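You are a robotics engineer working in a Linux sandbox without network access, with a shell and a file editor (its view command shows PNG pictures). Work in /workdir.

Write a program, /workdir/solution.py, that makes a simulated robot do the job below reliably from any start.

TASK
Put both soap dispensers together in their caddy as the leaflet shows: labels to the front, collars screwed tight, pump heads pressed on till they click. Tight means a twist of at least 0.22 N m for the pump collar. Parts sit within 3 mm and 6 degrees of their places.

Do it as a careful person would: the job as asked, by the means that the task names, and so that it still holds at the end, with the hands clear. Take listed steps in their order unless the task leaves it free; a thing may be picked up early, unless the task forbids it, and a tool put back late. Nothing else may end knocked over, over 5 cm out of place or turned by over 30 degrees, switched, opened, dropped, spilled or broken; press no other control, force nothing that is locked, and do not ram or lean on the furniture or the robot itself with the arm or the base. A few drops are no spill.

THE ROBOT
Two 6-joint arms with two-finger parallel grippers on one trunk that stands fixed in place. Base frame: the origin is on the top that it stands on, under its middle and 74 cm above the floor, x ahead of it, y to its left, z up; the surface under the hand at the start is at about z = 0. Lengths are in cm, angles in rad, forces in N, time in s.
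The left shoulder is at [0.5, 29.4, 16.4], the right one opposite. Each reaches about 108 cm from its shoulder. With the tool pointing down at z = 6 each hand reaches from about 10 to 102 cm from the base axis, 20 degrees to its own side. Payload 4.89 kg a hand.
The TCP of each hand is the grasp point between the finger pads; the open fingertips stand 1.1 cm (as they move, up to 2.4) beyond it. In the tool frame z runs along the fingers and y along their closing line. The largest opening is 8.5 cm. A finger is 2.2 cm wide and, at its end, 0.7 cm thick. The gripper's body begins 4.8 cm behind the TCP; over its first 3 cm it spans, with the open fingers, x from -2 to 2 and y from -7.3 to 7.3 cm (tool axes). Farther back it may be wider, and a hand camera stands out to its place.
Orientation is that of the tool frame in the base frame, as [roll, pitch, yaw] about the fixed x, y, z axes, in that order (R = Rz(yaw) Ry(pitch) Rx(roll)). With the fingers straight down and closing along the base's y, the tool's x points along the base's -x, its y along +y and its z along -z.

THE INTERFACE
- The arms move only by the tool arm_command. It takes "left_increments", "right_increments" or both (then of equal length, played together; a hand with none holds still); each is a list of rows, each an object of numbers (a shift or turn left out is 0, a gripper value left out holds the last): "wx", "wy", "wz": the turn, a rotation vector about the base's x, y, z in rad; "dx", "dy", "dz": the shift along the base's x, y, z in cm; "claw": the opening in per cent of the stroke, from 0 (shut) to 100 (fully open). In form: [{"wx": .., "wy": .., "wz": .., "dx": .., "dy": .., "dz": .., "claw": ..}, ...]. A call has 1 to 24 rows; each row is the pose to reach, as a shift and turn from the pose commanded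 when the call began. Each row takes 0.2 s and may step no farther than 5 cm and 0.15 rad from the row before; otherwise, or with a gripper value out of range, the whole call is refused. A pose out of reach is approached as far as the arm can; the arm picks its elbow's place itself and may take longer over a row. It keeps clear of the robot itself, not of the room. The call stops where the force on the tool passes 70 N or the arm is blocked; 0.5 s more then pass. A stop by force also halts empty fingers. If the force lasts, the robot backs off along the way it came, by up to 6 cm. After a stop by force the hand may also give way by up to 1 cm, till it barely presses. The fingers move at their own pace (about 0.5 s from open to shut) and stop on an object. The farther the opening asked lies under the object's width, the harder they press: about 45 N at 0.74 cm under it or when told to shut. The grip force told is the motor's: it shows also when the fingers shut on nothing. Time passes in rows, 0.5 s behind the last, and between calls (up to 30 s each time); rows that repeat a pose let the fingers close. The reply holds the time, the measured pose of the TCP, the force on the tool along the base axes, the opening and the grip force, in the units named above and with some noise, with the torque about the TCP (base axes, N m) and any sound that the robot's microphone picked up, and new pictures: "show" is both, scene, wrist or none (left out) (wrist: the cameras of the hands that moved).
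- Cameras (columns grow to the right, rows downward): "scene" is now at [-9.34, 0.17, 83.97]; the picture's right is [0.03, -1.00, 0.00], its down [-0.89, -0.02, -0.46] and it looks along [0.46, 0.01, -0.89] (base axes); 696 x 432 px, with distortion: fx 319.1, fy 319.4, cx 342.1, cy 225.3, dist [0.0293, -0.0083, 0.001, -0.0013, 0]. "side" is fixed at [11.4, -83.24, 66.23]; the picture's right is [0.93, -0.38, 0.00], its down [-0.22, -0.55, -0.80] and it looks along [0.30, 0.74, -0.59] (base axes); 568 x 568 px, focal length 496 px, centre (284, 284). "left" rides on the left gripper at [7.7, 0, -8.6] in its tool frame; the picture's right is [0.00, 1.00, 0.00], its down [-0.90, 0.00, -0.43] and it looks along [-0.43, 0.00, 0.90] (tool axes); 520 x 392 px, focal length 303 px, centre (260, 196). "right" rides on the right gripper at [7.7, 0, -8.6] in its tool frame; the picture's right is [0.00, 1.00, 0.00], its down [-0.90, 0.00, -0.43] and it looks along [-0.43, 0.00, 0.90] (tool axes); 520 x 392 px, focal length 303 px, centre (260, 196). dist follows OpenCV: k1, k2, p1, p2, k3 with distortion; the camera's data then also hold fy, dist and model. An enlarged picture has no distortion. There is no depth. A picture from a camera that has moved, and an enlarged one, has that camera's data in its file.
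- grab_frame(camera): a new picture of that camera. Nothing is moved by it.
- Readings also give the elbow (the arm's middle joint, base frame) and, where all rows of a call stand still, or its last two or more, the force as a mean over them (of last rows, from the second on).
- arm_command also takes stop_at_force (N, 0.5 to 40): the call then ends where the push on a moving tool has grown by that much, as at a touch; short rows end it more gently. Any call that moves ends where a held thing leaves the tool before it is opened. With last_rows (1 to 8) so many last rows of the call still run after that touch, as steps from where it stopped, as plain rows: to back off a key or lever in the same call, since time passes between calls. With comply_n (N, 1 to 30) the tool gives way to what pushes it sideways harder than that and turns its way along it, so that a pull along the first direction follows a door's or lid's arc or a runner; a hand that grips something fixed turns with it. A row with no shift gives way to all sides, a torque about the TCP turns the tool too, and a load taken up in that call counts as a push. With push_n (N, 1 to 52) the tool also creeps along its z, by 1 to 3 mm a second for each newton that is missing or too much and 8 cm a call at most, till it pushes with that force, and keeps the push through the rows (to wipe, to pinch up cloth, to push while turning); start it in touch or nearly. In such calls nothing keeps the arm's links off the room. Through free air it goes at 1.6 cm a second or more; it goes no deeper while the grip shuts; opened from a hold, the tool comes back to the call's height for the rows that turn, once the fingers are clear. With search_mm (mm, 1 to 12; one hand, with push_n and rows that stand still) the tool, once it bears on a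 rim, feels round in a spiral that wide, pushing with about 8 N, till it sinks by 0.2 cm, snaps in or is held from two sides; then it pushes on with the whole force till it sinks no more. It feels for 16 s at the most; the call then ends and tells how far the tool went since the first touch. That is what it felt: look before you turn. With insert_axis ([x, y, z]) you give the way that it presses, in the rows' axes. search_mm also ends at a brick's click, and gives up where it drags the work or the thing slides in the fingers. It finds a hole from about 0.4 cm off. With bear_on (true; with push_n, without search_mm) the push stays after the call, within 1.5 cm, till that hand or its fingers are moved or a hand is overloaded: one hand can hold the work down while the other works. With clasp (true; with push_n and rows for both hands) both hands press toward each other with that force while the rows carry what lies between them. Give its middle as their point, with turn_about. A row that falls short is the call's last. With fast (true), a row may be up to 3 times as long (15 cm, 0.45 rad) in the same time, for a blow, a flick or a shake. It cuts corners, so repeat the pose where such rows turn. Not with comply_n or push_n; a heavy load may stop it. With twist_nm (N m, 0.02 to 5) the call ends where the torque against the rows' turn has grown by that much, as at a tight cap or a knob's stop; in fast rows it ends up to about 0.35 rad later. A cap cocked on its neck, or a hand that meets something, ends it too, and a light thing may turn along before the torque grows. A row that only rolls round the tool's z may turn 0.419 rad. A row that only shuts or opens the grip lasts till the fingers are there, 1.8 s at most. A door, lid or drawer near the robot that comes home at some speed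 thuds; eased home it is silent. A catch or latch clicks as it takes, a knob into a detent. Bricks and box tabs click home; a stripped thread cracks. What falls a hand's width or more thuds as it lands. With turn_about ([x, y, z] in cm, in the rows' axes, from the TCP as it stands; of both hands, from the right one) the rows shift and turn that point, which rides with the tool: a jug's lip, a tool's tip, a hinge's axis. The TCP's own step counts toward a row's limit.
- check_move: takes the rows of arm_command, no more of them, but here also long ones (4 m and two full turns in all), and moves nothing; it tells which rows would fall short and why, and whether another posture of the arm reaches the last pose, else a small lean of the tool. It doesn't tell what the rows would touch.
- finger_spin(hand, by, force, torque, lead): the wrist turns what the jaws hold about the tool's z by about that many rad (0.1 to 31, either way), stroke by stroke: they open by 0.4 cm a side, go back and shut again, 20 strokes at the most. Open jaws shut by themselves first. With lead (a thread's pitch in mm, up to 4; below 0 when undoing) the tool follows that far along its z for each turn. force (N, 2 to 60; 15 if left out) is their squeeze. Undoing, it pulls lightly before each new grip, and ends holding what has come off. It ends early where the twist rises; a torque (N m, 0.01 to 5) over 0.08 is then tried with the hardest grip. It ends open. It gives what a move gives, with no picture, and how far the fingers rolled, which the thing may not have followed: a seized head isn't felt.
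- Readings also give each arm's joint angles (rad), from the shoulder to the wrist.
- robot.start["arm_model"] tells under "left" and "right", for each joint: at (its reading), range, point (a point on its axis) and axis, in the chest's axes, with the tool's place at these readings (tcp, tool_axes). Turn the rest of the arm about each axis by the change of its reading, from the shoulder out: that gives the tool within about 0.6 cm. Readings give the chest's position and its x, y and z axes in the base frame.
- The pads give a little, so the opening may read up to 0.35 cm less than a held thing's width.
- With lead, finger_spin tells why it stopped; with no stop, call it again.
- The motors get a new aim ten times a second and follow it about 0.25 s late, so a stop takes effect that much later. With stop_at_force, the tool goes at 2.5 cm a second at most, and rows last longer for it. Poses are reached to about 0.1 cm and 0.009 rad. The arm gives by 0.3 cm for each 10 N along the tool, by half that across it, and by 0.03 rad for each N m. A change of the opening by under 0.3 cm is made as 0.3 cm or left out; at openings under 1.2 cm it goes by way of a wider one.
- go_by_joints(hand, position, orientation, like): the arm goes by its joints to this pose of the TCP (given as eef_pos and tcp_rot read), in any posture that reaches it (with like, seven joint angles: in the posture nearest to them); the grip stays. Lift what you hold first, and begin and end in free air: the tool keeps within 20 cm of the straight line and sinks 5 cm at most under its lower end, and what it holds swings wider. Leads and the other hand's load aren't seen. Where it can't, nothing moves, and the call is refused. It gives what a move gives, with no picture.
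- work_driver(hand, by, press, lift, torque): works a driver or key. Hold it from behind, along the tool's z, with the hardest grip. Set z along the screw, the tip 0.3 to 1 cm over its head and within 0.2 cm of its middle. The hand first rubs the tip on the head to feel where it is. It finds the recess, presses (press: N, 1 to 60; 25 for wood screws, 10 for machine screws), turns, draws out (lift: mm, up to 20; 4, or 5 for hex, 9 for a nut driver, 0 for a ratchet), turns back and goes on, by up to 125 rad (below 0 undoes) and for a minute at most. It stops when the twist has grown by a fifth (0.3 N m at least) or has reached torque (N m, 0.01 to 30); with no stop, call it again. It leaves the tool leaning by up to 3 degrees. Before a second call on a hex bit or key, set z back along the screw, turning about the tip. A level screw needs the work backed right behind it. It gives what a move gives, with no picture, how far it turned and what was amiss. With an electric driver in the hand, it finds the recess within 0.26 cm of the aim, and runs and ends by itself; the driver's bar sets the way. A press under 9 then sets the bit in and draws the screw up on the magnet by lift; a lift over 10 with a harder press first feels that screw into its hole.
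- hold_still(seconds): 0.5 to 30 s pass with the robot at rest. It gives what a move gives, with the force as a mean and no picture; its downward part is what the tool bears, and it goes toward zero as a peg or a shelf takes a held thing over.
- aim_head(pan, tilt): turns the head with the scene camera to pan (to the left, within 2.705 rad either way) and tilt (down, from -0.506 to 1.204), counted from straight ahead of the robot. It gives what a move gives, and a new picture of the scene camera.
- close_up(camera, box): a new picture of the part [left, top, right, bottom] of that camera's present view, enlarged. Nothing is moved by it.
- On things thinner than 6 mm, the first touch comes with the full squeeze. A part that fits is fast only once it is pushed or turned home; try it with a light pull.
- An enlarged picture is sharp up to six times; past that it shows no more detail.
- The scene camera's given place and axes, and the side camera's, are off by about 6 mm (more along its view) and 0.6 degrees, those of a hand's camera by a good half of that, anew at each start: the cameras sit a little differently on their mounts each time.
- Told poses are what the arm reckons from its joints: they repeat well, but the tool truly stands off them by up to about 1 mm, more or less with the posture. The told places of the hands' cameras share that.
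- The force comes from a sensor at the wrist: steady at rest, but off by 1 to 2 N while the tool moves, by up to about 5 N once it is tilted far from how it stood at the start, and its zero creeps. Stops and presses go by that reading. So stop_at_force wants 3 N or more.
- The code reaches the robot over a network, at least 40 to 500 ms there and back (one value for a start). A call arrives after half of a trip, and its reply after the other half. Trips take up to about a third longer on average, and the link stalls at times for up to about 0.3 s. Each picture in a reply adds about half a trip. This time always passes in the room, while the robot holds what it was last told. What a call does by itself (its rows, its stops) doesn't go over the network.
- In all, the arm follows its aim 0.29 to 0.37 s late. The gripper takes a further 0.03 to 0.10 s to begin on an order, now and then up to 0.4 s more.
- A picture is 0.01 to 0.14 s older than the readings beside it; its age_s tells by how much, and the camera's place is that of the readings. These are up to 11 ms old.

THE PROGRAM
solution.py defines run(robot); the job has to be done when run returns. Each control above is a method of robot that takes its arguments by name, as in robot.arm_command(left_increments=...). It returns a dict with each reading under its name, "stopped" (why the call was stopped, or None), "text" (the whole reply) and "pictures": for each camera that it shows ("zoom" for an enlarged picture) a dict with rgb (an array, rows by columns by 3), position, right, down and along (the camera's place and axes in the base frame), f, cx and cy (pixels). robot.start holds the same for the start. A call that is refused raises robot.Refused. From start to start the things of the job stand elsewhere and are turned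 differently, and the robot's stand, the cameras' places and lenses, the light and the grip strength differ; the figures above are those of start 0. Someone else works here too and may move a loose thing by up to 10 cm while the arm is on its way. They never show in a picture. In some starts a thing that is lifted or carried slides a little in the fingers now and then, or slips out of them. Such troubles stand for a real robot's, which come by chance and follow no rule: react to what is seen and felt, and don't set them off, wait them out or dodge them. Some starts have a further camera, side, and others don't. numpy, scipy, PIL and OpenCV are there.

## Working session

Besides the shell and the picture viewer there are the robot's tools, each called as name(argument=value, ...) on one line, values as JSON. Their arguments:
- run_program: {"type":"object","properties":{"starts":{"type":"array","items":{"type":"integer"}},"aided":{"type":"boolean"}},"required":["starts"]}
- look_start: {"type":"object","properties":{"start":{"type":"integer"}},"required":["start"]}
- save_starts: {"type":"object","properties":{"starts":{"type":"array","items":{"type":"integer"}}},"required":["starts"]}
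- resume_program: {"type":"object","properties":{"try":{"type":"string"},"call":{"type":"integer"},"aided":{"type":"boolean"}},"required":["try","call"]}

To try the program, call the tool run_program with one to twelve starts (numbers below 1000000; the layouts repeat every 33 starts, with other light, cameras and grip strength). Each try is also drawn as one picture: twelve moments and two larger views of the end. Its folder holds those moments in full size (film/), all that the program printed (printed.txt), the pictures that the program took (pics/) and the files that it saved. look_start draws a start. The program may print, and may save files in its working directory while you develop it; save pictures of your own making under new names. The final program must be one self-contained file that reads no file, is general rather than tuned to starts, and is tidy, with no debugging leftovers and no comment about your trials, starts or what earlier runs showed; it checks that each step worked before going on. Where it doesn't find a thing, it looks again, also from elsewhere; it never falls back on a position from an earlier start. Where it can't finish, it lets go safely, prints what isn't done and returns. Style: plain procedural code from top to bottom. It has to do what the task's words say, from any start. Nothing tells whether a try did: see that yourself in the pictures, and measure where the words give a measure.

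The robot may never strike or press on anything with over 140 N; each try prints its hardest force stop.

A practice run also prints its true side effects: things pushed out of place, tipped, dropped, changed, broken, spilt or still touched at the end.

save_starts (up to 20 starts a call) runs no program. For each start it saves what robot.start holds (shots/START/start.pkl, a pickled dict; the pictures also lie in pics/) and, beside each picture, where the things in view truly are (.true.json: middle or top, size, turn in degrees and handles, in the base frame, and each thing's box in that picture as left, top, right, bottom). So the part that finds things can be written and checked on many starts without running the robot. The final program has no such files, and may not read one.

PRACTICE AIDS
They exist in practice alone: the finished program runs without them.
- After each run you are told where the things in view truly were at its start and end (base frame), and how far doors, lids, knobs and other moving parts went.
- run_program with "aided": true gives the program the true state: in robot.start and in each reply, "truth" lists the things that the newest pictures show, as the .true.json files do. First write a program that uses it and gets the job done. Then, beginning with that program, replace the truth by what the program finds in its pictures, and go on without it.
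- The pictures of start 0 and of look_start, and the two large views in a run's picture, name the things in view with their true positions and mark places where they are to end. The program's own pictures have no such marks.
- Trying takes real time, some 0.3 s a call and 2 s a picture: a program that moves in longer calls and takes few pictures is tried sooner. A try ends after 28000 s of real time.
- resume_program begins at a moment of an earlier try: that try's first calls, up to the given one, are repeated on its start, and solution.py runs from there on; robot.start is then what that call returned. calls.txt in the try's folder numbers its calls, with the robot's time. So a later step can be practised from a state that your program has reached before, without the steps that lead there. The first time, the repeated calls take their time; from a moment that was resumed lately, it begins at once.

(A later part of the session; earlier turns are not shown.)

```bash
cd /workdir && cat src/d_arms.py src/e_moves.py
```

```text
# ---------------------------------------------------------------- the arms and the room they need
# The robot is taken as balls: rows of x, y, z and radius.

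TURNING = [0, 1, 3, 4, 5, 6]
DOWNWARD = turned(Y, 180)
SNUG, ROOMY = 0.08, 2.0
SHY = 1.0                               # the robot keeps at least so far from itself


def tool_pose(hand):
    return frame(S.reply[hand + '_eef_pos'], Rotation.from_euler('xyz', S.reply[hand + '_tcp_rot']).as_rotvec())


def joints_of(hand):
    return np.array(S.reply[hand + '_joint angles'])[TURNING]


def gap_of(hand):
    return S.reply[hand + '_finger_gap']


def other_hand(hand):
    return HANDS[hand == 'left']


def beads(start, end, radius):
    count = int(np.linalg.norm(np.subtract(end, start)) / radius) + 2
    return np.c_[np.linspace(start, end, count), np.full(count, radius)]


def make_arm(hand):
    start, model = S.robot.start, S.robot.start['arm_model'][hand]
    chest = frame_from_axes(start['chest position'], start['chest axes'])
    tool = chest @ frame_from_axes(model['tcp'], model['tool_axes'])
    points, axes = apply(chest, np.array(model['point'])[TURNING]), unit(np.array(model['axis'])[TURNING] @ chest[:3, :3].T)
    twists = np.zeros((6, 4, 4))
    twists[:, :3, :3], twists[:, :3, 3] = np.cross(np.eye(3), axes[:, None]), np.cross(points, axes)
    base, shoulder, elbow, wrist, knee, heel = points
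    side, corner = unit(shoulder - base), knee + axes[4] * (axes[4] @ (heel - knee))
    parts = [beads(base + 4 * side, shoulder + 2 * side, 6.3),
             np.r_[beads(shoulder, elbow + 13 * side, 5.5), beads(elbow + 2 * side, elbow + 14 * side, 5.8)],
             np.r_[beads(elbow, wrist, 4.3), beads(elbow, elbow + 6 * unit(wrist - elbow), 6.0)],
             beads(wrist - 2.5 * side, knee, 4.8),
             np.r_[beads(knee, corner, 4.6), beads(corner - 2 * tool[:3, 2], corner + 2 * tool[:3, 2], 4.6)]]
    limits = np.array(model['range'])[TURNING] + (0.1, -0.1)
    limits[2], limits[4] = limits[2] + (0.17, 0.06), (0.4, np.pi - 0.4)
    return SimpleNamespace(at=np.array(model['at'])[TURNING], limits=limits, points=points, axes=axes, twists=twists, tool=tool,
                           corner=corner, balls=np.vstack(parts), link=np.repeat(range(5), [len(part) for part in parts]), barred=[])


def joint_turn(arm, joint, angles):
    """The motions that turning one joint of the model's posture by each of the angles makes."""
    twist, angles = arm.twists[joint], angles[:, None, None]
    return np.eye(4) + np.sin(angles) * twist + (1 - np.cos(angles)) * (twist @ twist)


def link_poses(arm, joints):
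    """For each posture, how each link has moved from the model's posture."""
    steps = [joint_turn(arm, joint, angles) for joint, angles in enumerate((np.atleast_2d(joints) - arm.at).T)]
    return np.stack(list(itertools.accumulate(steps, np.matmul)), 1)


def carried_by(poses, points):
    return (poses[..., :3, :3] @ points[..., :3, None])[..., 0] + poses[..., :3, 3]


def turn_toward(axis, a, b):
    """The angles about the axis that turn the vectors a toward the vectors b."""
    return np.arctan2(np.cross(a, b) @ axis, (a * b).sum(-1) - (a @ axis) * (b @ axis))


def turn_till(axis, a, b, products):
    """The angles about the axis that give a, which is square to it, these dot products with b.
    Of the two solutions, the one is taken that is 0 in the first row."""
    middle = turn_toward(axis, a, b) + 0 * products
    cosine = products / (np.linalg.norm(a) * np.linalg.norm(np.cross(b, axis), axis=-1) + 1e-9)
    return middle - np.sign(middle[0]) * np.arccos(cosine.clip(-1, 1))


def postures(hand, poses):
    """Joint angles for each of the tool poses, with the arm bent as at the start, and whether they reach it."""
    arm = S.arms[hand]
    (base, shoulder, elbow, wrist, *_), (pan, lift, bend, pitch, yaw, roll) = arm.points, arm.axes
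    motion, turns = np.r_[arm.tool[None], poses] @ inverse(arm.tool), np.zeros((6, len(poses) + 1))
    turns[0] = turn_till(pan, lift, carried_by(motion, arm.corner) - base, (arm.corner - base) @ lift)
    motion = joint_turn(arm, 0, -turns[0]) @ motion
    turns[4] = turn_till(yaw, roll, lift, motion[:, :3, :3] @ roll @ lift)
    turns[5] = turn_toward(roll, lift @ motion[:, :3, :3], lift @ joint_turn(arm, 4, turns[4])[:, :3, :3])
    motion = motion @ joint_turn(arm, 5, -turns[5]) @ joint_turn(arm, 4, -turns[4])
    forearm, upper, span = (np.cross(lift, v) for v in (wrist - elbow, shoulder - elbow, carried_by(motion, wrist) - shoulder))
    turns[2] = turn_till(bend, forearm, upper, (forearm @ forearm + upper @ upper - (span ** 2).sum(1)) / 2)
    turns[1] = turn_toward(lift, carried_by(joint_turn(arm, 2, turns[2]), wrist) - shoulder, carried_by(motion, wrist) - shoulder)
    turns[3] = turn_toward(pitch, yaw, (joint_turn(arm, 2, -turns[2]) @ joint_turn(arm, 1, -turns[1]) @ motion)[:, :3, :3] @ yaw)
    low, high = arm.limits.T
    joints = (arm.at + turns.T[1:] - (low + high) / 2 + np.pi) % (2 * np.pi) + (low + high) / 2 - np.pi
    misses = np.abs(link_poses(arm, joints)[:, 5] @ arm.tool - poses).max((1, 2))
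    return joints, (misses < 0.1) & ((low < joints) & (joints < high)).all(1)


@functools.lru_cache(None)
def gripper_balls(gap):
    tip, y = fingertip(gap), gap / 2
    finger = [beads((x, y + 0.35, tip - 0.35), (x, y + 0.35, tip - 3.4), 0.35)[::2] for x in (-0.75, -0.25, 0.25, 0.75)]
    finger += [beads((x, y + 0.95, tip - 0.95), (x, y + 0.95, tip - 3.4), 0.4)[::2] for x in (-0.4, 0.4)]
    finger += [beads((x, y + 1.3, tip - 4.8), (x, y + 2.2, tip - 4.8), 1.15) for x in (-0.8, 0.8)]
    finger += [beads((x, y + 2.4, tip - 5.8), (x, 5.1 + 0.11 * gap, -7.7 - 0.1 * gap), 1.35) for x in (-0.7, 0.7)]
    finger = np.vstack(finger)
    palm = [beads((x, -2.2, -5.5), (x, 2.2, -5.5), 0.8)[::2] for x in (-1.3, 0, 1.3)] + [beads((0, -2.2, -8), (0, 2.2, -8), 2.5)]
    body = [beads((0, 0, -12.5), (0, 0, -21), 4.1), np.c_[grid((-4.2, 5.2), [0], (-9.8, -11.4)), np.full(4, 1.9)],
            np.c_[grid((7.7, 9.1), (-0.5, 0.5), (-9.5, -11)), np.full(8, 1.7)]]
    return np.vstack([finger, finger * (1, -1, 1, 1), *palm, *body])


def is_holding(hand):
    return bool(S.held) and S.held.hand == hand


def tool_balls(hand, gap):
    """The gripper and what it holds, in the tool frame. Fingers that hold a part open by 1.2 cm at the most."""
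    if not is_holding(hand):
        return gripper_balls(round(gap, 1))
    points = apply(S.held.grip, S.held.shape.point[::len(S.held.shape.point) // 70 + 1])
    return np.r_[gripper_balls(round(min(gap, S.held.gap + 1.2), 1)), np.c_[points, np.zeros(len(points))]]


def room_among(things, centres, radii, reach=ROOMY + 1):
    """How far each ball is from the nearest of the things, up to the reach."""
    shape = centres.shape[:-1]
    centres, radii = centres.reshape(-1, 3), np.broadcast_to(radii, shape).ravel()
    room = np.full(len(centres), reach)
    for thing in things:
        corners = apply(thing.pose, thing.shape.corners)
        outside = np.maximum(corners.min(0) - centres, centres - corners.max(0)).clip(0)
        distance = np.sqrt(np.einsum('ij,ij->i', outside, outside))
        near = np.flatnonzero(distance - radii < reach)
        if len(near):
            depth = depth_in(thing, centres[near])
            room[near] = np.minimum(room[near], np.where(distance[near] > 0, np.maximum(depth, distance[near]), depth) - radii[near])
    return room.reshape(shape)


def room_between(centres, radii, other_centres, other_radii):
    squares = ((centres ** 2).sum(-1)[..., None] + (other_centres ** 2).sum(-1)[..., None, :]
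               - 2 * centres @ other_centres.swapaxes(-1, -2))
    return (np.sqrt(squares.clip(0)) - other_radii).min(-1) - radii


def tool_room(poses, gap, things, floor=0):
    """For each tool pose, how far the gripper is from the things and the floor."""
    balls = gripper_balls(round(gap, 1))
    centres = carried_by(poses[:, None], balls)
    return np.minimum(room_among(things, centres, balls[:, 3]), centres[..., 2] - balls[:, 3] - floor).min(1)


def body_of(hand, poses, joints, gap):
    """The arm's and the tool's balls: their centres for each tool pose, their radii and their links."""
    arm, balls = S.arms[hand], tool_balls(hand, gap)
    centres = np.hstack([carried_by(link_poses(arm, joints)[:, arm.link], arm.balls), carried_by(poses[:, None], balls)])
    return centres, np.r_[arm.balls[:, 3], balls[:, 3]], np.r_[arm.link, np.full(len(balls), 5)]


def room_at(hand, poses, joints, gap, things, other_pose=None):
    """For each tool pose: the room of each ball of that arm from the rest of the robot, then from the things and the bench top."""
    centres, radii, link = body_of(hand, poses, joints, gap)
    outer = np.minimum(room_among([thing for thing in things if thing.kind != 'arm base'], centres, radii), centres[..., 2] - radii)
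    inner = np.full(outer.shape, ROOMY + 1)
    inner[:, link > 1] = room_among(of_kind('arm base'), centres[:, link > 1], radii[link > 1] + SHY)
    for far, near in ((link > 2, link < 2), (link == 5, link == 2)):
        inner[:, far] = np.minimum(inner[:, far], room_between(centres[:, far], radii[far] + SHY, centres[:, near], radii[near]))
    if other_pose is not None:
        other = other_hand(hand)
        other_centres, other_radii, _ = body_of(other, other_pose[None], postures(other, other_pose[None])[0], gap_of(other))
        inner = np.minimum(inner, room_between(centres, radii + SHY, other_centres[0], other_radii.clip(5)))
    return np.hstack([inner, outer])


def effort(hand, poses, gap, things):
    """For each tool pose, how far, cramped and awkward it is for that arm; infinite where it can't be taken."""
    poses = np.reshape(poses, (-1, 4, 4))
    cost = np.full(len(poses), np.inf)
    joints, reached = postures(hand, poses)
    if reached.any():
        poses, joints, arm = poses[reached], joints[reached], S.arms[hand]
        room = room_at(hand, poses, joints, gap, things)
        way = np.abs(joints - joints_of(hand)) @ (0.6, 0.2, 0.2, 0.2, 0.2, 0.15)
        cramped = 2 * (ROOMY - room[:, :-len(tool_balls(hand, gap))].min(1)).clip(0)
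        awkward = (np.abs(joints[:, [0, 4, 5]] - (0, np.pi / 2, 0)) - (0.7, 0.6, 2.2)).clip(0) @ (4, 2, 2)
        barred = [any(np.abs(posture - other).max() < width for other, width in arm.barred) for posture in joints]
        cost[reached] = np.where((room.min(1) <= SNUG) | barred, np.inf, way + cramped + awkward)
    return cost


def straight(start, goal, step=4.4, angle=0.135):
    """Poses along the straight way, no farther apart than that."""
    shift, turn = goal[:3, 3] - start[:3, 3], turn_of(goal @ inverse(start))
    count = int(max(np.linalg.norm(shift) / step, np.linalg.norm(turn) / angle)) + 1
    return [nudged(start, shift * k / count, turn * k / count, start[:3, 3]) for k in range(1, count + 1)]


def swing(hand, start, goal):
    """Poses along the way on which the joints turn evenly from one posture to the other."""
    arm = S.arms[hand]
    fine = link_poses(arm, np.linspace(start, goal, 300))[:, 5] @ arm.tool
    shifts = np.linalg.norm(np.diff(fine[:, :3, 3], axis=0), axis=1)
    turns = Rotation.from_matrix(fine[1:, :3, :3] @ fine[:-1, :3, :3].swapaxes(1, 2)).magnitude()
    run = np.cumsum(np.maximum(shifts / 4.1, turns / 0.125))
    count = int(run[-1]) + 1
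    return list(fine[1:][np.searchsorted(run, np.arange(1, count + 1) / count * run[-1] - 1e-9)])


def raised(pose, balls, level, way=Z):
    """The pose, moved that way if need be till the balls are above the level."""
    return frame(way / max(way[2], 0.5) * max(0, level - (apply(pose, balls[:, :3])[:, 2] - balls[:, 3]).min())) @ pose


def route(hand, goal, gap, other_pose):
    """Tool poses that lead to the goal clear of everything, with the other hand at that pose: up, across and down.
    A narrow way is taken only if there is no roomy one. None if there is no way."""
    start, balls, things = tool_pose(hand), tool_balls(hand, gap), all_but(S.held)
    middle = frame((38, 22 if hand == 'left' else -22, 38)) @ DOWNWARD
    levels = ([0] if gap_between(start, goal) < 5 else []) + [19, 27, 35, 10]
    courses = [(level, []) for level in levels] + [(level, [middle]) for level in (19, 30, 0)]
    ways = [(Z, Z)] + ([(-start[:3, 2], -goal[:3, 2])] if max(start[2, 2], goal[2, 2]) > -0.99 else [])
    narrow, narrowest = None, 0.6
    for (level, via), (leaving, coming) in itertools.product(courses, ways):
        stations = np.array([raised(start, balls, level, leaving), *via, raised(goal, balls, level, coming)])
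        joints = postures(hand, stations)[0]
        poses = [start] + (straight(start, stations[0]) if gap_between(start, stations[0]) > 0.1 else [])
        for here, there in zip(joints, joints[1:]):
            poses += swing(hand, here, there)
        poses = np.array(poses + straight(poses[-1], goal))
        joints, reached = postures(hand, poses)
        room = room_at(hand, poses, joints, gap, things, other_pose)
        if room[-1].min() <= 0:
            break
        least = room[room < np.minimum(room[0], room[-1]) - 0.3].min(initial=ROOMY)
        if reached[3:].all() and np.abs(np.diff(joints, axis=0)).max() < 0.8:
            if least > ROOMY - 0.3:
                return list(poses[1:])
            if least > narrowest:
                narrow, narrowest = list(poses[1:]), least
    return narrow


# ---------------------------------------------------------------- moving and looking

WIDEST = 8.5
GIVE = 0.03                             # of the arm along the tool, in cm for each newton


class Setback(Exception):
    """A step didn't work."""


def note(reply):
    """Takes in the robot's reply, and notices when the held part is gone."""
    S.reply = reply
    part = S.held
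    if part:
        part.clicked |= 'heard: snap' in reply['text']
        part.pose = tool_pose(part.hand) @ part.grip
        if gap_of(part.hand) < part.gap - 0.25:
            S.held, S.things, S.outdated = None, all_but(part), True
            raise Setback(f'the {part.kind} slipped out of the fingers')


def rows_to(hand, poses, gap):
    """The rows that lead from the present pose through the poses, as an argument for the robot."""
    now, turn, rows = tool_pose(hand), np.zeros(3), []
    for pose in poses:
        short = turn_of(pose @ inverse(now))
        turn = min((short, short - 2 * np.pi * unit(short)), key=lambda way: np.linalg.norm(way - turn))
        rows.append(dict(zip(('dx', 'dy', 'dz', 'wx', 'wy', 'wz'), np.r_[(pose - now)[:3, 3], turn].tolist())))
    if gap is not None:
        rows[0]['claw'] = gap / WIDEST * 100
    return {hand + '_increments': rows}


def play(hand, poses, gap=None, **options):
    """Leads the tool through the poses. False if it was stopped."""
    for first in range(0, len(poses), 20):
        if not is_near(tool_pose(hand), poses[first], 4.95, 0.149):
            return False
        note(S.robot.arm_command(**rows_to(hand, poses[first:first + 20], gap), **options))
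        if S.reply['stopped']:
            return False
    return True


def set_gap(hand, gap):
    play(hand, [tool_pose(hand)], max(gap, 0))


def glide(hand, goal, step=4.4):
    """Goes straight through free air."""
    if not play(hand, straight(tool_pose(hand), goal, step)) or gap_between(tool_pose(hand), goal) > 0.7:
        raise Setback(f'the {hand} arm was held up')


def rise(hand, height):
    glide(hand, frame(height * Z) @ tool_pose(hand), 2.5)


def feel(hand, start, goal, force, step):
    """Goes from the start, where the tool nearly is, toward the goal, till the push has grown by the force."""
    return play(hand, [start, *straight(start, goal, step)], stop_at_force=force)


def bar(hand, pose, width):
    """Rules out the postures within so many rad of the one for that pose."""
    S.arms[hand].barred.append((postures(hand, pose[None])[0][0], width))


def follow(hand, goal, gap, beyond=()):
    """Takes the tool to the goal and the empty fingers to the gap. False if there is no clear way there and on to the poses beyond."""
    poses, claw = route(hand, goal, gap, tool_pose(other_hand(hand))), None if is_holding(hand) else gap
    if poses is None:
        return False
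    S.verdict = S.robot.check_move(**rows_to(hand, [*poses[::-(len(poses) // 21 + 1)][::-1], *beyond], claw))['text']
    if 'fall short' in S.verdict:
        return False
    if not play(hand, poses, claw) or gap_between(tool_pose(hand), goal) > 1:
        bar(hand, goal, 0.3 if S.reply['stopped'] else 0.1)
        raise Setback(f'the {hand} arm was held up on its way')
    return True


def parkings(hand):
    """Poses that keep the hand out of the way: aside, or high up with the shoulder turned back. The one that it has comes first."""
    side, base = 1 if hand == 'left' else -1, frame((*S.arms[hand].points[0, :2], 0))
    poses = [frame((x, side * y, z)) @ DOWNWARD for x, y, z in ((40, 46, 42), (41, 28, 54))]
    poses += [base @ turned(Z, -side * bearing) @ frame((42, -13 * side, 94)) @ turned(Y, 95) for bearing in (30, 50, 68)]
    return sorted(poses, key=lambda pose: gap_between(tool_pose(hand), pose) > 1.5)


def park(hand, poses):
    return any(gap_between(tool_pose(hand), pose) < 1.5 or follow(hand, pose, WIDEST) for pose in poses)


def travel(hand, goal, gap=WIDEST, beyond=()):
    """Takes the tool to the goal, with the other hand parked where it leaves room. False if there is no clear way."""
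    other, last, S.verdict = other_hand(hand), np.array([goal, *beyond][-1:]), ''
    joints = postures(hand, last)[0]
    for pose in parkings(other):
        if room_at(hand, last, joints, gap, [], pose).min() > 0 and route(hand, goal, gap, pose) and park(other, [pose]):
            if follow(hand, goal, gap, beyond):
                S.busy = hand
                return True
            if 'fall short' in S.verdict and 'the other arm' not in S.verdict:
                break
    if 'fall short' in S.verdict:
        bar(hand, last[0], 0.1)
    return False


def reach_one(hands, poses, penalties=0, beyond=None):
    """Takes one of the hands to the handiest of the poses, and gives that hand and the pose's index.
    beyond: for each pose, one that the tool is to go on to."""
    costs = np.array([effort(hand, poses, WIDEST, all_but(S.held)) + 0.5 * (hand != S.busy) for hand in hands]) + penalties
    for which, index in zip(*np.unravel_index(np.argsort(costs, None)[:12], costs.shape)):
        if np.isfinite(costs[which, index]) and travel(hands[which], poses[index], beyond=() if beyond is None else [beyond[index]]):
            return hands[which], index
    raise Setback('no clear way was found')


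def camera_at(hand, eye, target, down):
    """The tool pose that has the camera at the eye, looking at the target with the picture's down toward that side."""
    along = unit(np.subtract(target, eye))
    right = unit(np.cross(down, along))
    return frame_from_axes(eye, [right, np.cross(along, right), along]) @ inverse(S.mount[hand])


def look(hand, point=None, size=None):
    """A view from the hand's camera: all of it, or so many cm round the point, enlarged."""
    if point is None:
        return make_view(hand, S.robot.grab_frame(camera=hand)['pictures'][hand], gap_of(hand))
    lens = S.robot.start['pictures'][hand]
    whole = np.array(lens['rgb'].shape[1::-1])
    local = apply(inverse(tool_pose(hand) @ S.mount[hand] @ S.correction[hand]), point)
    half = whole / 2 * np.clip(size * lens['f'] / local[2] / whole[1], 0.2, 1)
    centre = (local[:2] / local[2] * lens['f'] + (lens['cx'], lens['cy'])).clip(half, whole - half)
    box = [int(round(bound)) for bound in (*(centre - half), *(centre + half))]
    return make_view(hand, S.robot.close_up(camera=hand, box=box)['pictures']['zoom'], gap_of(hand))
```

```bash
cd /workdir && cat src/f_survey.py src/g_handle.py
```

```text
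# ---------------------------------------------------------------- surveying the bench

LOOKOUTS = {'left': [((48, 22), (34, 42)), ((31, 15), (25, 30)), ((38, 4), (36, 6)), ((42, 46), (42, 48))],
            'right': [((32, -12), (32, -12)), ((42, -27), (39, -27)), ((42, -44), (42, -44))]}
FURTHER_LOOKOUTS = {'left': [((26, 8), (14, 14)), ((36, 52), (20, 58)), ((56, 36), (58, 40))],
                    'right': [((26, -14), (14, -16)), ((20, -6), (42, -6)), ((22, -24), (42, -26)), ((52, -34), (56, -34))]}
NEAREST_BOARD = (31, -30, 0)            # the walls are reckoned from the pump board; from here till it is found
STOCK = {'green bottle': 1, 'amber bottle': 1, 'insert': 2, 'head': 2, 'collar': 2, 'seal': 2, 'sleeve': 2}


def is_fitted(thing):
    return any(thing is part for part in fitted_parts())


def loose(*kinds):
    return [thing for thing in of_kind(*kinds) if not is_fitted(thing) and thing is not S.held]


def overview(hand):
    """Wide views of the hand's side of the bench; with each further search they are more, and from other places."""
    views = []
    offset = 4 * min(S.searches, 1) * np.array([np.cos(2.4 * S.searches), np.sin(2.4 * S.searches)])
    for eye, target in LOOKOUTS[hand] + (FURTHER_LOOKOUTS[hand] if S.fruitless else []):
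        pose = camera_at(hand, (*(eye + offset), 46), (*target, 0), X)
        if np.isfinite(effort(hand, pose, WIDEST, all_but(S.held))[0]) and travel(hand, pose):
            views.append(look(hand))
    return views


def fitted_parts():
    return [part for stack in S.stacks.values() for part in stack.values()]


def move_caddy(pose):
    """What is fitted in the caddy moves with it."""
    caddy = of_kind('caddy')[0]
    for part in fitted_parts():
        part.pose = pose @ inverse(caddy.pose) @ part.pose
    caddy.pose = pose


def place_fixture(kind, views):
    """Finds a piece of furniture, or finds it again. True if it shows."""
    known = next(iter(of_kind(kind)), None)
    others, found = all_but(known, *of_kind('unknown')), []
    if known:
        found.append(make_thing(kind, known.pose))
        seen_in = sights(middle_of(known), known.shape.radius + 1.5, views, others)
        fit(found[0], seen_in, LEVEL, 0.2)
        refit(found[0], seen_in, (1.5, 1.5, 0), LEVEL)
    if not known or found[0].score < 0.25:
        found.append(find_fixture(kind, views, [thing for thing in others if not is_fitted(thing)]))
    best = max(found, key=lambda thing: thing.score)
    if not known and (best.score > 0.2 or kind == 'basket'):
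        S.things.append(best)
    elif best.score > 0.2:
        if kind == 'caddy':
            move_caddy(best.pose)
        known.pose = best.pose
    return best.score > 0.2


def calibrate(hand):
    """Measures the hand camera's place on the caddy, seen from above at several wrist angles."""
    for caddy in of_kind('caddy'):
        above, views = frame(caddy.pose[:3, 3]), []
        for y, z, yaw in ((0, 32, 0), (-9 if hand == 'right' or above[1, 3] > 6 else 9, 26, 0), (0, 22, 0), (0, 22, 90), (0, 22, -90)):
            if travel(hand, above @ frame((0, y, z)) @ turned(Z, yaw) @ DOWNWARD):
                views.append(look(hand, middle_of(caddy), 20))
        others = all_but(caddy, *of_kind('unknown'))
        scores = fit_mount(hand, caddy, sights(middle_of(caddy), 11, views, others)) if len(views) > 3 else [0]
        if min(scores) > max(0.25, 0.7 * max(scores)):
            S.calibrated.add(hand)
        else:
            S.correction[hand] = np.eye(4)


def admit(part):
    """Takes a find for true, unless all of its kind are known or another part lies there; then it is kept as a spare."""
    is_wanted = len(of_kind(part.kind)) < STOCK[part.kind] and room_among(of_kind(*STOCK), core_of(part)[None], 0)[0] > 0.2
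    (S.things if is_wanted else S.spares).append(part)


def find_stock(views):
    """Finds the parts that aren't known. Doubtful finds come last, lest they hide others; one counts less where it proved false before."""
    doubtful = []
    for kind, total in STOCK.items():
        count = total - len(of_kind(kind))
        found = [part for part in find_parts(kind, views, count) if part.score >= TRACE] if count else []
        for part in found:
            part.score -= 0.05 * sum(other.kind == kind and gap_between(other.pose, part.pose) < 2 for other in S.refuted)
        for part in sorted(found, key=lambda part: -part.score)[:count + 2]:
            if part.score > SURE:
                admit(part)
            else:
                doubtful.append(part)
    for part in sorted(doubtful, key=lambda part: -part.score):
        admit(part)


def survey():
    """Looks over the whole bench and finds the furniture and the loose parts anew."""
    S.things = all_but(*[part for part in loose(*STOCK) if not is_aloft(part.shape, part.pose)], *of_kind('unknown'))
    if not of_kind('leaflet') or (len(of_kind(*POCKETS)) < 2 and not S.fruitless):
        S.things.append(make_thing('unknown', np.eye(4)))
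    views = overview('right')
    if not of_kind('pump board') and place_fixture('pump board', views):
        of_kind('walls')[0].pose = frame(of_kind('pump board')[0].pose[:3, 3])
    views += overview('left')
    for hand in HANDS:
        if hand not in S.calibrated and place_fixture('caddy', views):
            calibrate(hand)
    for kind in FIXTURES:
        place_fixture(kind, views)
    S.searches += 1
    if len(S.calibrated) < 2 or not of_kind('leaflet') or not of_kind('pump board'):
        S.fruitless = True
        raise Setback('the caddy, the pump board or the leaflet was not found')
    S.things, S.spares, S.views, S.outdated = all_but(*of_kind('unknown')), [], views, False
    find_stock(views)


def next_part(kind, near):
    """The loose part of that kind to go for: one that lies at the given place, or else the one that was seen best."""
    for _ in range(4):
        spares = [thing for thing in S.spares if thing.kind == kind]
        if spares and not loose(kind):
            S.things.append(spares[0])
            S.spares = [thing for thing in S.spares if thing is not spares[0]]
        if loose(kind) and not S.outdated:
            return max(loose(kind), key=lambda part: part.score - 0.2 * len(part.tried) + (gap_between(part.pose, near) < 4))
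        survey()
        S.fruitless = True
    raise Setback(f'no {kind} was found')


# ---------------------------------------------------------------- picking up and setting down

def holding(width, at, bite, squeeze, spins, lean=-1):
    """width: between the pads. at: the frame on the part at whose origin they pinch it. bite: how far the fingertips reach past that.
    squeeze: how far under the width they are told to close. spins: the angles about that frame's z at which it can be held.
    lean: how far the tool may lean from that axis when the part is put on its seat."""
    return SimpleNamespace(width=width, at=at, bite=bite, squeeze=squeeze, spins=spins, lean=lean, round=spins is ALL_ROUND)


ALL_ROUND, SQUARE, ANY_LEAN = range(0, 360, 15), range(0, 360, 90), range(-135, 136, 15)
HOLDS = {'amber bottle': holding(5.4, frame(7 * Z), 1.5, 1.0, SQUARE, 30),
         'green bottle': holding(5.4, frame(7 * Z), 1.5, 1.0, SQUARE, 30),
         'seal': holding(2.78, frame(0.71 * Z), 0.45, 0.55, ALL_ROUND, 15),
         'insert': holding(0.77, frame(11.8 * Z), 1.25, 0.77, ALL_ROUND, 75),
         'collar': holding(3.5, frame(Z), 0.7, 0.7, ALL_ROUND, 15),
         'sleeve': holding(1.5, frame(0.6 * Z), 0.35, 0.6, ALL_ROUND, 15),
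         'head': holding(2.6, frame(1.6 * Z), 0.75, 1.0, (0, 180, 25, -25, 155, 205), 15)}
# Further holds, to turn a fallen part over or to get it into the open.
MAKESHIFTS = {**{kind: [holding(2.8, frame(10.8 * Z), 0.8, 0.8, ALL_ROUND)] for kind in POCKETS},
              'seal': [holding(2.1, frame(0.15 * Z), 0.35, 0.55, ALL_ROUND)],
              'insert': [holding(1.5, frame(8.2 * Z), 0.5, 0.7, ALL_ROUND), holding(0.53, frame(5 * Z), 0.4, 0.53, ALL_ROUND)],
              'head': [holding(2.6, frame(1.6 * Z), 0.5, 1.0, [side + spin for side in (90, 270) for spin in (-50, -40, -30, 30, 40, 50)]),
                       holding(1.6, frame(0.5 * Z), 0.5, 0.7, ALL_ROUND),
                       holding(0.78, frame((2.9, 0, 1.65)), 0.5, 0.78, (0, 180))]}


def recognise(part, views):
    """Finds the part's pose in close views. If it isn't there, it is struck off.
    Of an insert that doesn't show in the rack, the fingers have to tell."""
    guess, is_sure, lowest = make_thing(part.kind, part.pose), part.score > SURE, lowest_of(part)
    settle(part, sights_of(part, views), 0.3)
    if part.score < 0.4 or tilt_of(part.pose) > 1:
        reach = 3.5 if part.kind in POCKETS else 1.2
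        rival = identify(part.kind, core_of(part), views, TILTS[part.kind], reach, all_but(part), lowest if lowest > 5 else None)
        if rival.score > part.score + 0.05:
            part.pose, part.score = rival.pose, rival.score
    is_racked = part.kind == 'insert' and tilt_of(guess.pose) < 10 and any(gap_between(guess.pose, pose) < 0.7 for pose in rack_poses())
    if part.score < LIKELY and is_racked and not part.tried:
        part.pose, part.score = guess.pose, LIKELY
    elif part.score < (LIKELY if len(views) > 1 else 0.1):
        S.things, S.outdated = all_but(part), S.outdated or is_sure
        S.refuted.append(guess)
        raise Setback(f'the {part.kind} is not where it was seen')


def face_label(bottle, views):
    """Turns the bottle's frame so that its front is the side most likely to bear the label. True if that side is certain."""
    signs = label_signs(bottle, views)
    bottle.pose = bottle.pose @ turned(Z, 90 * np.argmax(signs + (0.1, 0, 0, 0)))
    return signs.max() > 0.8 or np.sort(signs)[-2] < -0.8


def is_blocked(hand, poses, part):
    """For each tool pose, whether the arm itself or some thing stands between the hand's camera and the part."""
    lines = np.linspace(middle_of(part), (poses @ S.mount[hand])[:, :3, 3], 16, axis=1)[:, 1:]
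    centres, radii, link = body_of(hand, poses, postures(hand, poses)[0], WIDEST)
    return np.minimum(room_between(lines, 0.5, centres[:, link < 4], radii[link < 4]), room_among(all_but(part), lines, 0)).min(1) < 0


def inspect(part):
    """Looks at the part from two sides for its pose, and at a bottle from a third if its label is still in doubt."""
    views, is_bottle = [], part.kind in POCKETS
    ways = [turned(Z, heading)[:3, :3] @ turned(Y, slope)[:3, 2] for heading in range(0, 360, 30) for slope in (25, 40)]
    for count in (1, 2, 3):
        middle, radius = middle_of(part), part.shape.radius
        sides = np.flatnonzero(np.abs(label_signs(part, S.views + views)) < 0.8) if is_bottle else []
        gains = [sum(way @ (part.pose @ turned(Z, 90 * side))[:3, 0] > 0.35 for side in sides)
                 + min([angle_between(way, eye_pose(view)[:3, 3] - middle) for view in views] + [45]) / 10 for way in ways]
        poses = np.array([camera_at('left', middle + (20 + 2 * radius) * way, middle, down) for way in ways for down in (X, Y, -Y, -X)])
        hand, _ = reach_one(HANDS, poses, penalties=[8 * is_blocked(hand, poses, part) - np.repeat(gains, 4) for hand in HANDS])
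        views.append(look(hand, middle, 2.5 * radius + 5))
        if count > 1:
            recognise(part, views)
            if not is_bottle or face_label(part, views):
                break
    return views


def grips_on(part, hold, leans):
    """Tool poses that hold the part, each with its lean from the part's axis and how far the pads are off their best place."""
    pose, grips = part.pose @ hold.at, []
    if hold.round and 1 < tilt_of(pose) < 179:
        pose = pose @ turned(Z, np.degrees(np.arctan2(pose[2, 1], pose[2, 0])))
    for lean in leans:
        nominal = turned(Y, lean) @ DOWNWARD @ frame((hold.bite - fingertip(hold.width)) * Z)
        if part.kind in POCKETS:
            lowers, backs = ((0, 2.4, 4.8), (0, 1.2)) if abs(lean) > 60 else ([0], [0])
            shifts = [(frame(-lower * Z) @ nominal @ frame(-back * Z), lower / 3 + 2 * back) for lower in lowers for back in backs]
        else:
            asides = (0, -0.45, 0.45, -0.88, 0.88) if lean else (0, -0.55, 0.55) if part.kind in ('seal', 'sleeve') else [0]
            backs = np.arange(0, hold.bite - 0.15, 0.25) if lean else [0]
            shifts = [(nominal @ frame((aside, 0, -back)), np.hypot(aside, 1.5 * back)) for aside in asides for back in backs]
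        spins = np.array([pose @ turned(Z, spin) for spin in hold.spins])
        grips += [(tool, lean, off) for shifted, off in shifts for tool in spins @ shifted if tool[2, 2] < -0.35]
    return grips


def plan_grasps(part, seat, hold, leans):
    """Ways to take the part by that hold at those leans from its axis. Along its axis alone, they have to suit its seat too."""
    grips, others, plans = grips_on(part, hold, leans), all_but(part), []
    for play_room in () if not grips else (2.0, 1.0) if part.kind in POCKETS else (1.4, 0.7):
        gap, (tools, lean, off) = hold.width + play_room, map(np.array, zip(*grips))
        free = (tool_room(tools, gap, S.things) > SNUG) & (tool_room(tools, hold.width + 0.4, S.things) > SNUG)
        tools, lean, off = tools[free], lean[free], off[free]
        if not free.any():
            continue
        hovers = tools @ frame(-(9 if part.kind in POCKETS else 6) * Z)
        crowded = 2 * (1.2 - tool_room(frame(Z) @ tools, gap, others)).clip(0) + 6 * (0.3 - tool_room(tools, gap, others)).clip(0)
        slope = np.degrees(np.arccos(-tools[:, 2, 2].clip(-1, 1)))
        hidden = 3 * (lean > 0) * (part.kind == 'insert')       # it would point away from the camera
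        cost = crowded + hidden + 2 * off - play_room + (slope / 30) ** 2 + (lean / 30) ** 2
        detour = 7 - 1.5 * tool_room(inverse(part.pose) @ tools, gap, []).clip(-3, 0)
        for tried in part.tried:
            cost += 3 * (np.abs(tools[:, :3, 1] @ tried[:3, 1]) > 0.9)
        for hand in HANDS:
            total = cost + (effort(hand, tools, gap, others) + effort(hand, hovers, gap, S.things)) / 2 + 0.5 * (hand != S.busy)
            onward = np.where(np.abs(lean) <= hold.lean, 0, np.inf)
            if not hold.round:
                onward += effort(hand, seat @ inverse(part.pose) @ tools, hold.width + 1.5, all_but(part, *of_kind('caddy'))) / 2
            total += np.minimum(onward, detour) if len(leans) > 1 else onward
            plans += [SimpleNamespace(cost=total[i], hand=hand, tool=tools[i], hover=hovers[i], gap=gap, hold=hold,
                                      direct=np.isfinite(onward[i]), at_hand=is_near(tool_pose(hand), hovers[i], 3, 0.4))
                      for i in np.flatnonzero(np.isfinite(total))]
    return plans


def hover_over(part, seat, choices, loyalty):
    """Takes a hand over the part for the best grip that it can get to. Choices of hold and leans that give none are struck off.
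    loyalty: how much worse a grip may be over which a hand stands already."""
    while choices:
        tried = []
        for plan in sorted(plan_grasps(part, seat, *choices[0]), key=lambda plan: plan.cost - loyalty * plan.at_hand):
            if len(tried) < 20 and not any(plan.hand == other.hand and is_near(plan.tool, other.tool, 9, 0.4) for other in tried):
                if travel(plan.hand, plan.hover, plan.gap, [plan.tool]):
                    return plan
                tried.append(plan)
        choices.pop(0)
    part.tried.append(np.eye(4))
    raise Setback(f'the {part.kind} cannot be reached')


def take_hold(hand, part, hold):
    """Closes the fingers on the part and checks that they have it."""
    set_gap(hand, hold.width - hold.squeeze)
    if abs(gap_of(hand) - hold.width + 0.1) > 0.3:
        raise Setback(f'the fingers missed the {part.kind}')
    part.hand, part.gap, part.grip = hand, gap_of(hand), inverse(tool_pose(hand)) @ part.pose
    S.held = part


def grasp(part, seat):
    """Looks closely and takes hold of the part; it is held direct if that grip will do for putting it on its seat."""
    views = inspect(part) if part.kind in POCKETS or tilt_of(part.pose) > 1 or part.tried else []
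    choices = [(HOLDS[part.kind], [0])] + [(hold, ANY_LEAN) for hold in (HOLDS[part.kind], *MAKESHIFTS.get(part.kind, []))]
    for count in range(4):
        plan = hover_over(part, seat, choices, 1.5 * count ** 2)
        is_hidden = is_blocked(plan.hand, plan.hover[None], part)[0]
        if (count and plan.at_hand) or (is_hidden and views):
            break
        if is_hidden:
            views = inspect(part)
            continue
        views.append(look(plan.hand, middle_of(part), 2 * part.shape.radius + 3.5))
        if score_of(part, sights_of(part, views[-1:])) < 0.12:
            views = views[-1:]
        recognise(part, views)
        if part.score < LIKELY:
            views = inspect(part)
        elif part.kind in POCKETS:
            face_label(part, views)
    else:
        raise Setback(f'the pose of the {part.kind} stays unclear')
    part.tried.append(plan.tool)
    feel(plan.hand, plan.hover, plan.tool, 8, 0.5)
    if gap_between(tool_pose(plan.hand), plan.tool) > 0.25:
        raise Setback(f'the fingers met something on their way to the {part.kind}')
    take_hold(plan.hand, part, plan.hold)
    part.tried, part.direct, S.fruitless = [], plan.direct, False


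def lift(part):
    """Lifts the part off its peg or out of its rack, then draws back the way that the hand came."""
    upright = tilt_of(part.pose) < 10
    rise(part.hand, 13 if upright and part.kind == 'insert' else 3.2 if upright and part.kind in POCKETS else 1)
    glide(part.hand, tool_pose(part.hand) @ frame(-4 * Z), 2.5)


def check_grip():
    """Looks at the held part: it may have slid or turned between the pads, and a seal's thin flange may sit cocked."""
    part, hand = S.held, S.held.hand
    view = look(hand, middle_of(part), 2 * part.shape.radius + 3)
    tool, slide = view.fingers.pose, min(1.5, part.shape.radius)
    shift = (0.02 if part.kind in POCKETS else 0.08, 0.05, 0.05)
    cock, spin = 0.05 if part.kind == 'seal' else 0.002, 0.03 if part.kind == 'head' else 0.001
    part.pose = tool @ part.grip
    seen_in, axes = sights_of(part, [view], slide), tool[:3, :3]
    swung = [tool @ turned(Y, angle) @ part.grip for angle in spread(20, 10 / part.shape.radius)]
    fit(part, seen_in, (*shift, 0.001, 0.004, spin), 0.1, axes)
    if part.kind == 'seal':
        refit(part, seen_in, (0, 0, 0), (*shift, cock, cock, spin), axes)
    refit(part, seen_in, (0, 0.13, slide), (*shift[:2], 0.15, 0.001, 0.004, spin), axes)
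    refit(part, seen_in, (0, 0, 0), (*shift, 0.001, 0.012, spin), axes, swung, toll=0.12)
    refit(part, seen_in, (slide / 2, 0, slide), (0.5, 0.05, 0.5, cock, 0.1, spin), axes, swung, toll=0.2)
    part.grip = inverse(tool) @ part.pose
    part.pose = tool_pose(hand) @ part.grip


def let_go(hand):
    S.held = None
    set_gap(hand, min(gap_of(hand) + 1.2, WIDEST))


def free_spots(count):
    """Open places on the bare bench top, handy to both arms and to the caddy."""
    spots = grid(np.arange(18, 50, 3), np.arange(-30, 46, 3), [0.5])
    room = room_among(all_but(S.held), spots, 0, 8.0)
    from_bases = np.min([np.hypot(*(spots - arm.points[0]).T[:2]) for arm in S.arms.values()], axis=0)
    cost = np.hypot(*(spots - middle_of(of_kind('caddy')[0])).T[:2]) / 10 - room + (36 - from_bases).clip(0)
    best = [i for i in np.argsort(cost) if room[i] > 0.6 * S.held.shape.radius + 1.5]
    return spots[best[:count]] - 0.5 * Z


def bench_places(part):
    """Tool poses that put the held part on the bench top, as near to upright as the hand can turn it, and their costs.
    A bottle that wouldn't stand is laid flat, so that it can be taken from the side of its neck."""
    hand, axis, others = part.hand, part.grip[:3, 2], all_but(part)
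    upright = np.degrees(np.arctan2(axis[0], -axis[2]))
    tilts = {max(0, abs(upright) - lean) for lean in (90, 75, 60, 45)}
    if part.kind in (*POCKETS, 'insert'):
        tilts = {90 if tilt > 10 or part.kind == 'insert' else tilt for tilt in tilts}
    places = list(itertools.product(enumerate(free_spots(14)), range(0, 360, 30)))
    goals, costs = [], []
    for tilt in tilts:
        leaning = turned(Y, upright - np.copysign(tilt, upright)) @ DOWNWARD @ part.grip
        poses = [resting(part.shape, turned(Z, heading) @ leaning, spot, 0) for (_, spot), heading in places] @ inverse(part.grip)
        short = max(0, 0.2 - tool_room(poses[:1], part.gap, [])[0])
        poses = frame((short + 0.3) * Z) @ poses
        cost = tilt / 5 + 20 * short + np.array([rank / 4 for (rank, _), _ in places])
        cost += (effort(hand, poses, WIDEST, others) + effort(hand, poses @ frame(-6 * Z), WIDEST, others)) / 2
        if tilt == 90:
            regrips = poses @ turned(Y, np.copysign(40, upright) - upright) @ frame(-4 * Z)
            cost += np.min([effort(hand, regrips @ turned(Z, spin), WIDEST, others) for spin in (0, 180)], axis=0).clip(0, 30)
        goals, costs = [*goals, *poses], [*costs, *cost]
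    return np.array(goals), np.array(costs)


def rack_places(insert):
    """Tool poses that hang the held insert into the hole of the rack that is farthest from the other insert, and their costs."""
    hole = max(rack_poses(), key=lambda pose: sum(gap_between(pose, other.pose) for other in of_kind('insert') if other is not insert))
    goals = np.array([hole @ turned(Z, spin) @ inverse(insert.grip) for spin in ALL_ROUND])
    return goals, effort(insert.hand, goals, WIDEST, all_but(insert, *of_kind('pump board')))


def set_down():
    """Puts the held part on a free place; an insert that is held by its stem goes into the rack."""
    part, hand = S.held, S.held.hand
    check_grip()
    (goals, costs), height = (rack_places(part), 12.5) if part.kind == 'insert' and part.direct else (bench_places(part), 3)
    goal = goals[reach_one([hand], frame(height * Z) @ goals, penalties=costs, beyond=goals)[1]]
    feel(hand, frame(height * Z) @ goal, frame(-0.4 * Z) @ goal, 4, 0.25)
    let_go(hand)
    glide(hand, tool_pose(hand) @ frame(-6 * Z), 2.5)
```

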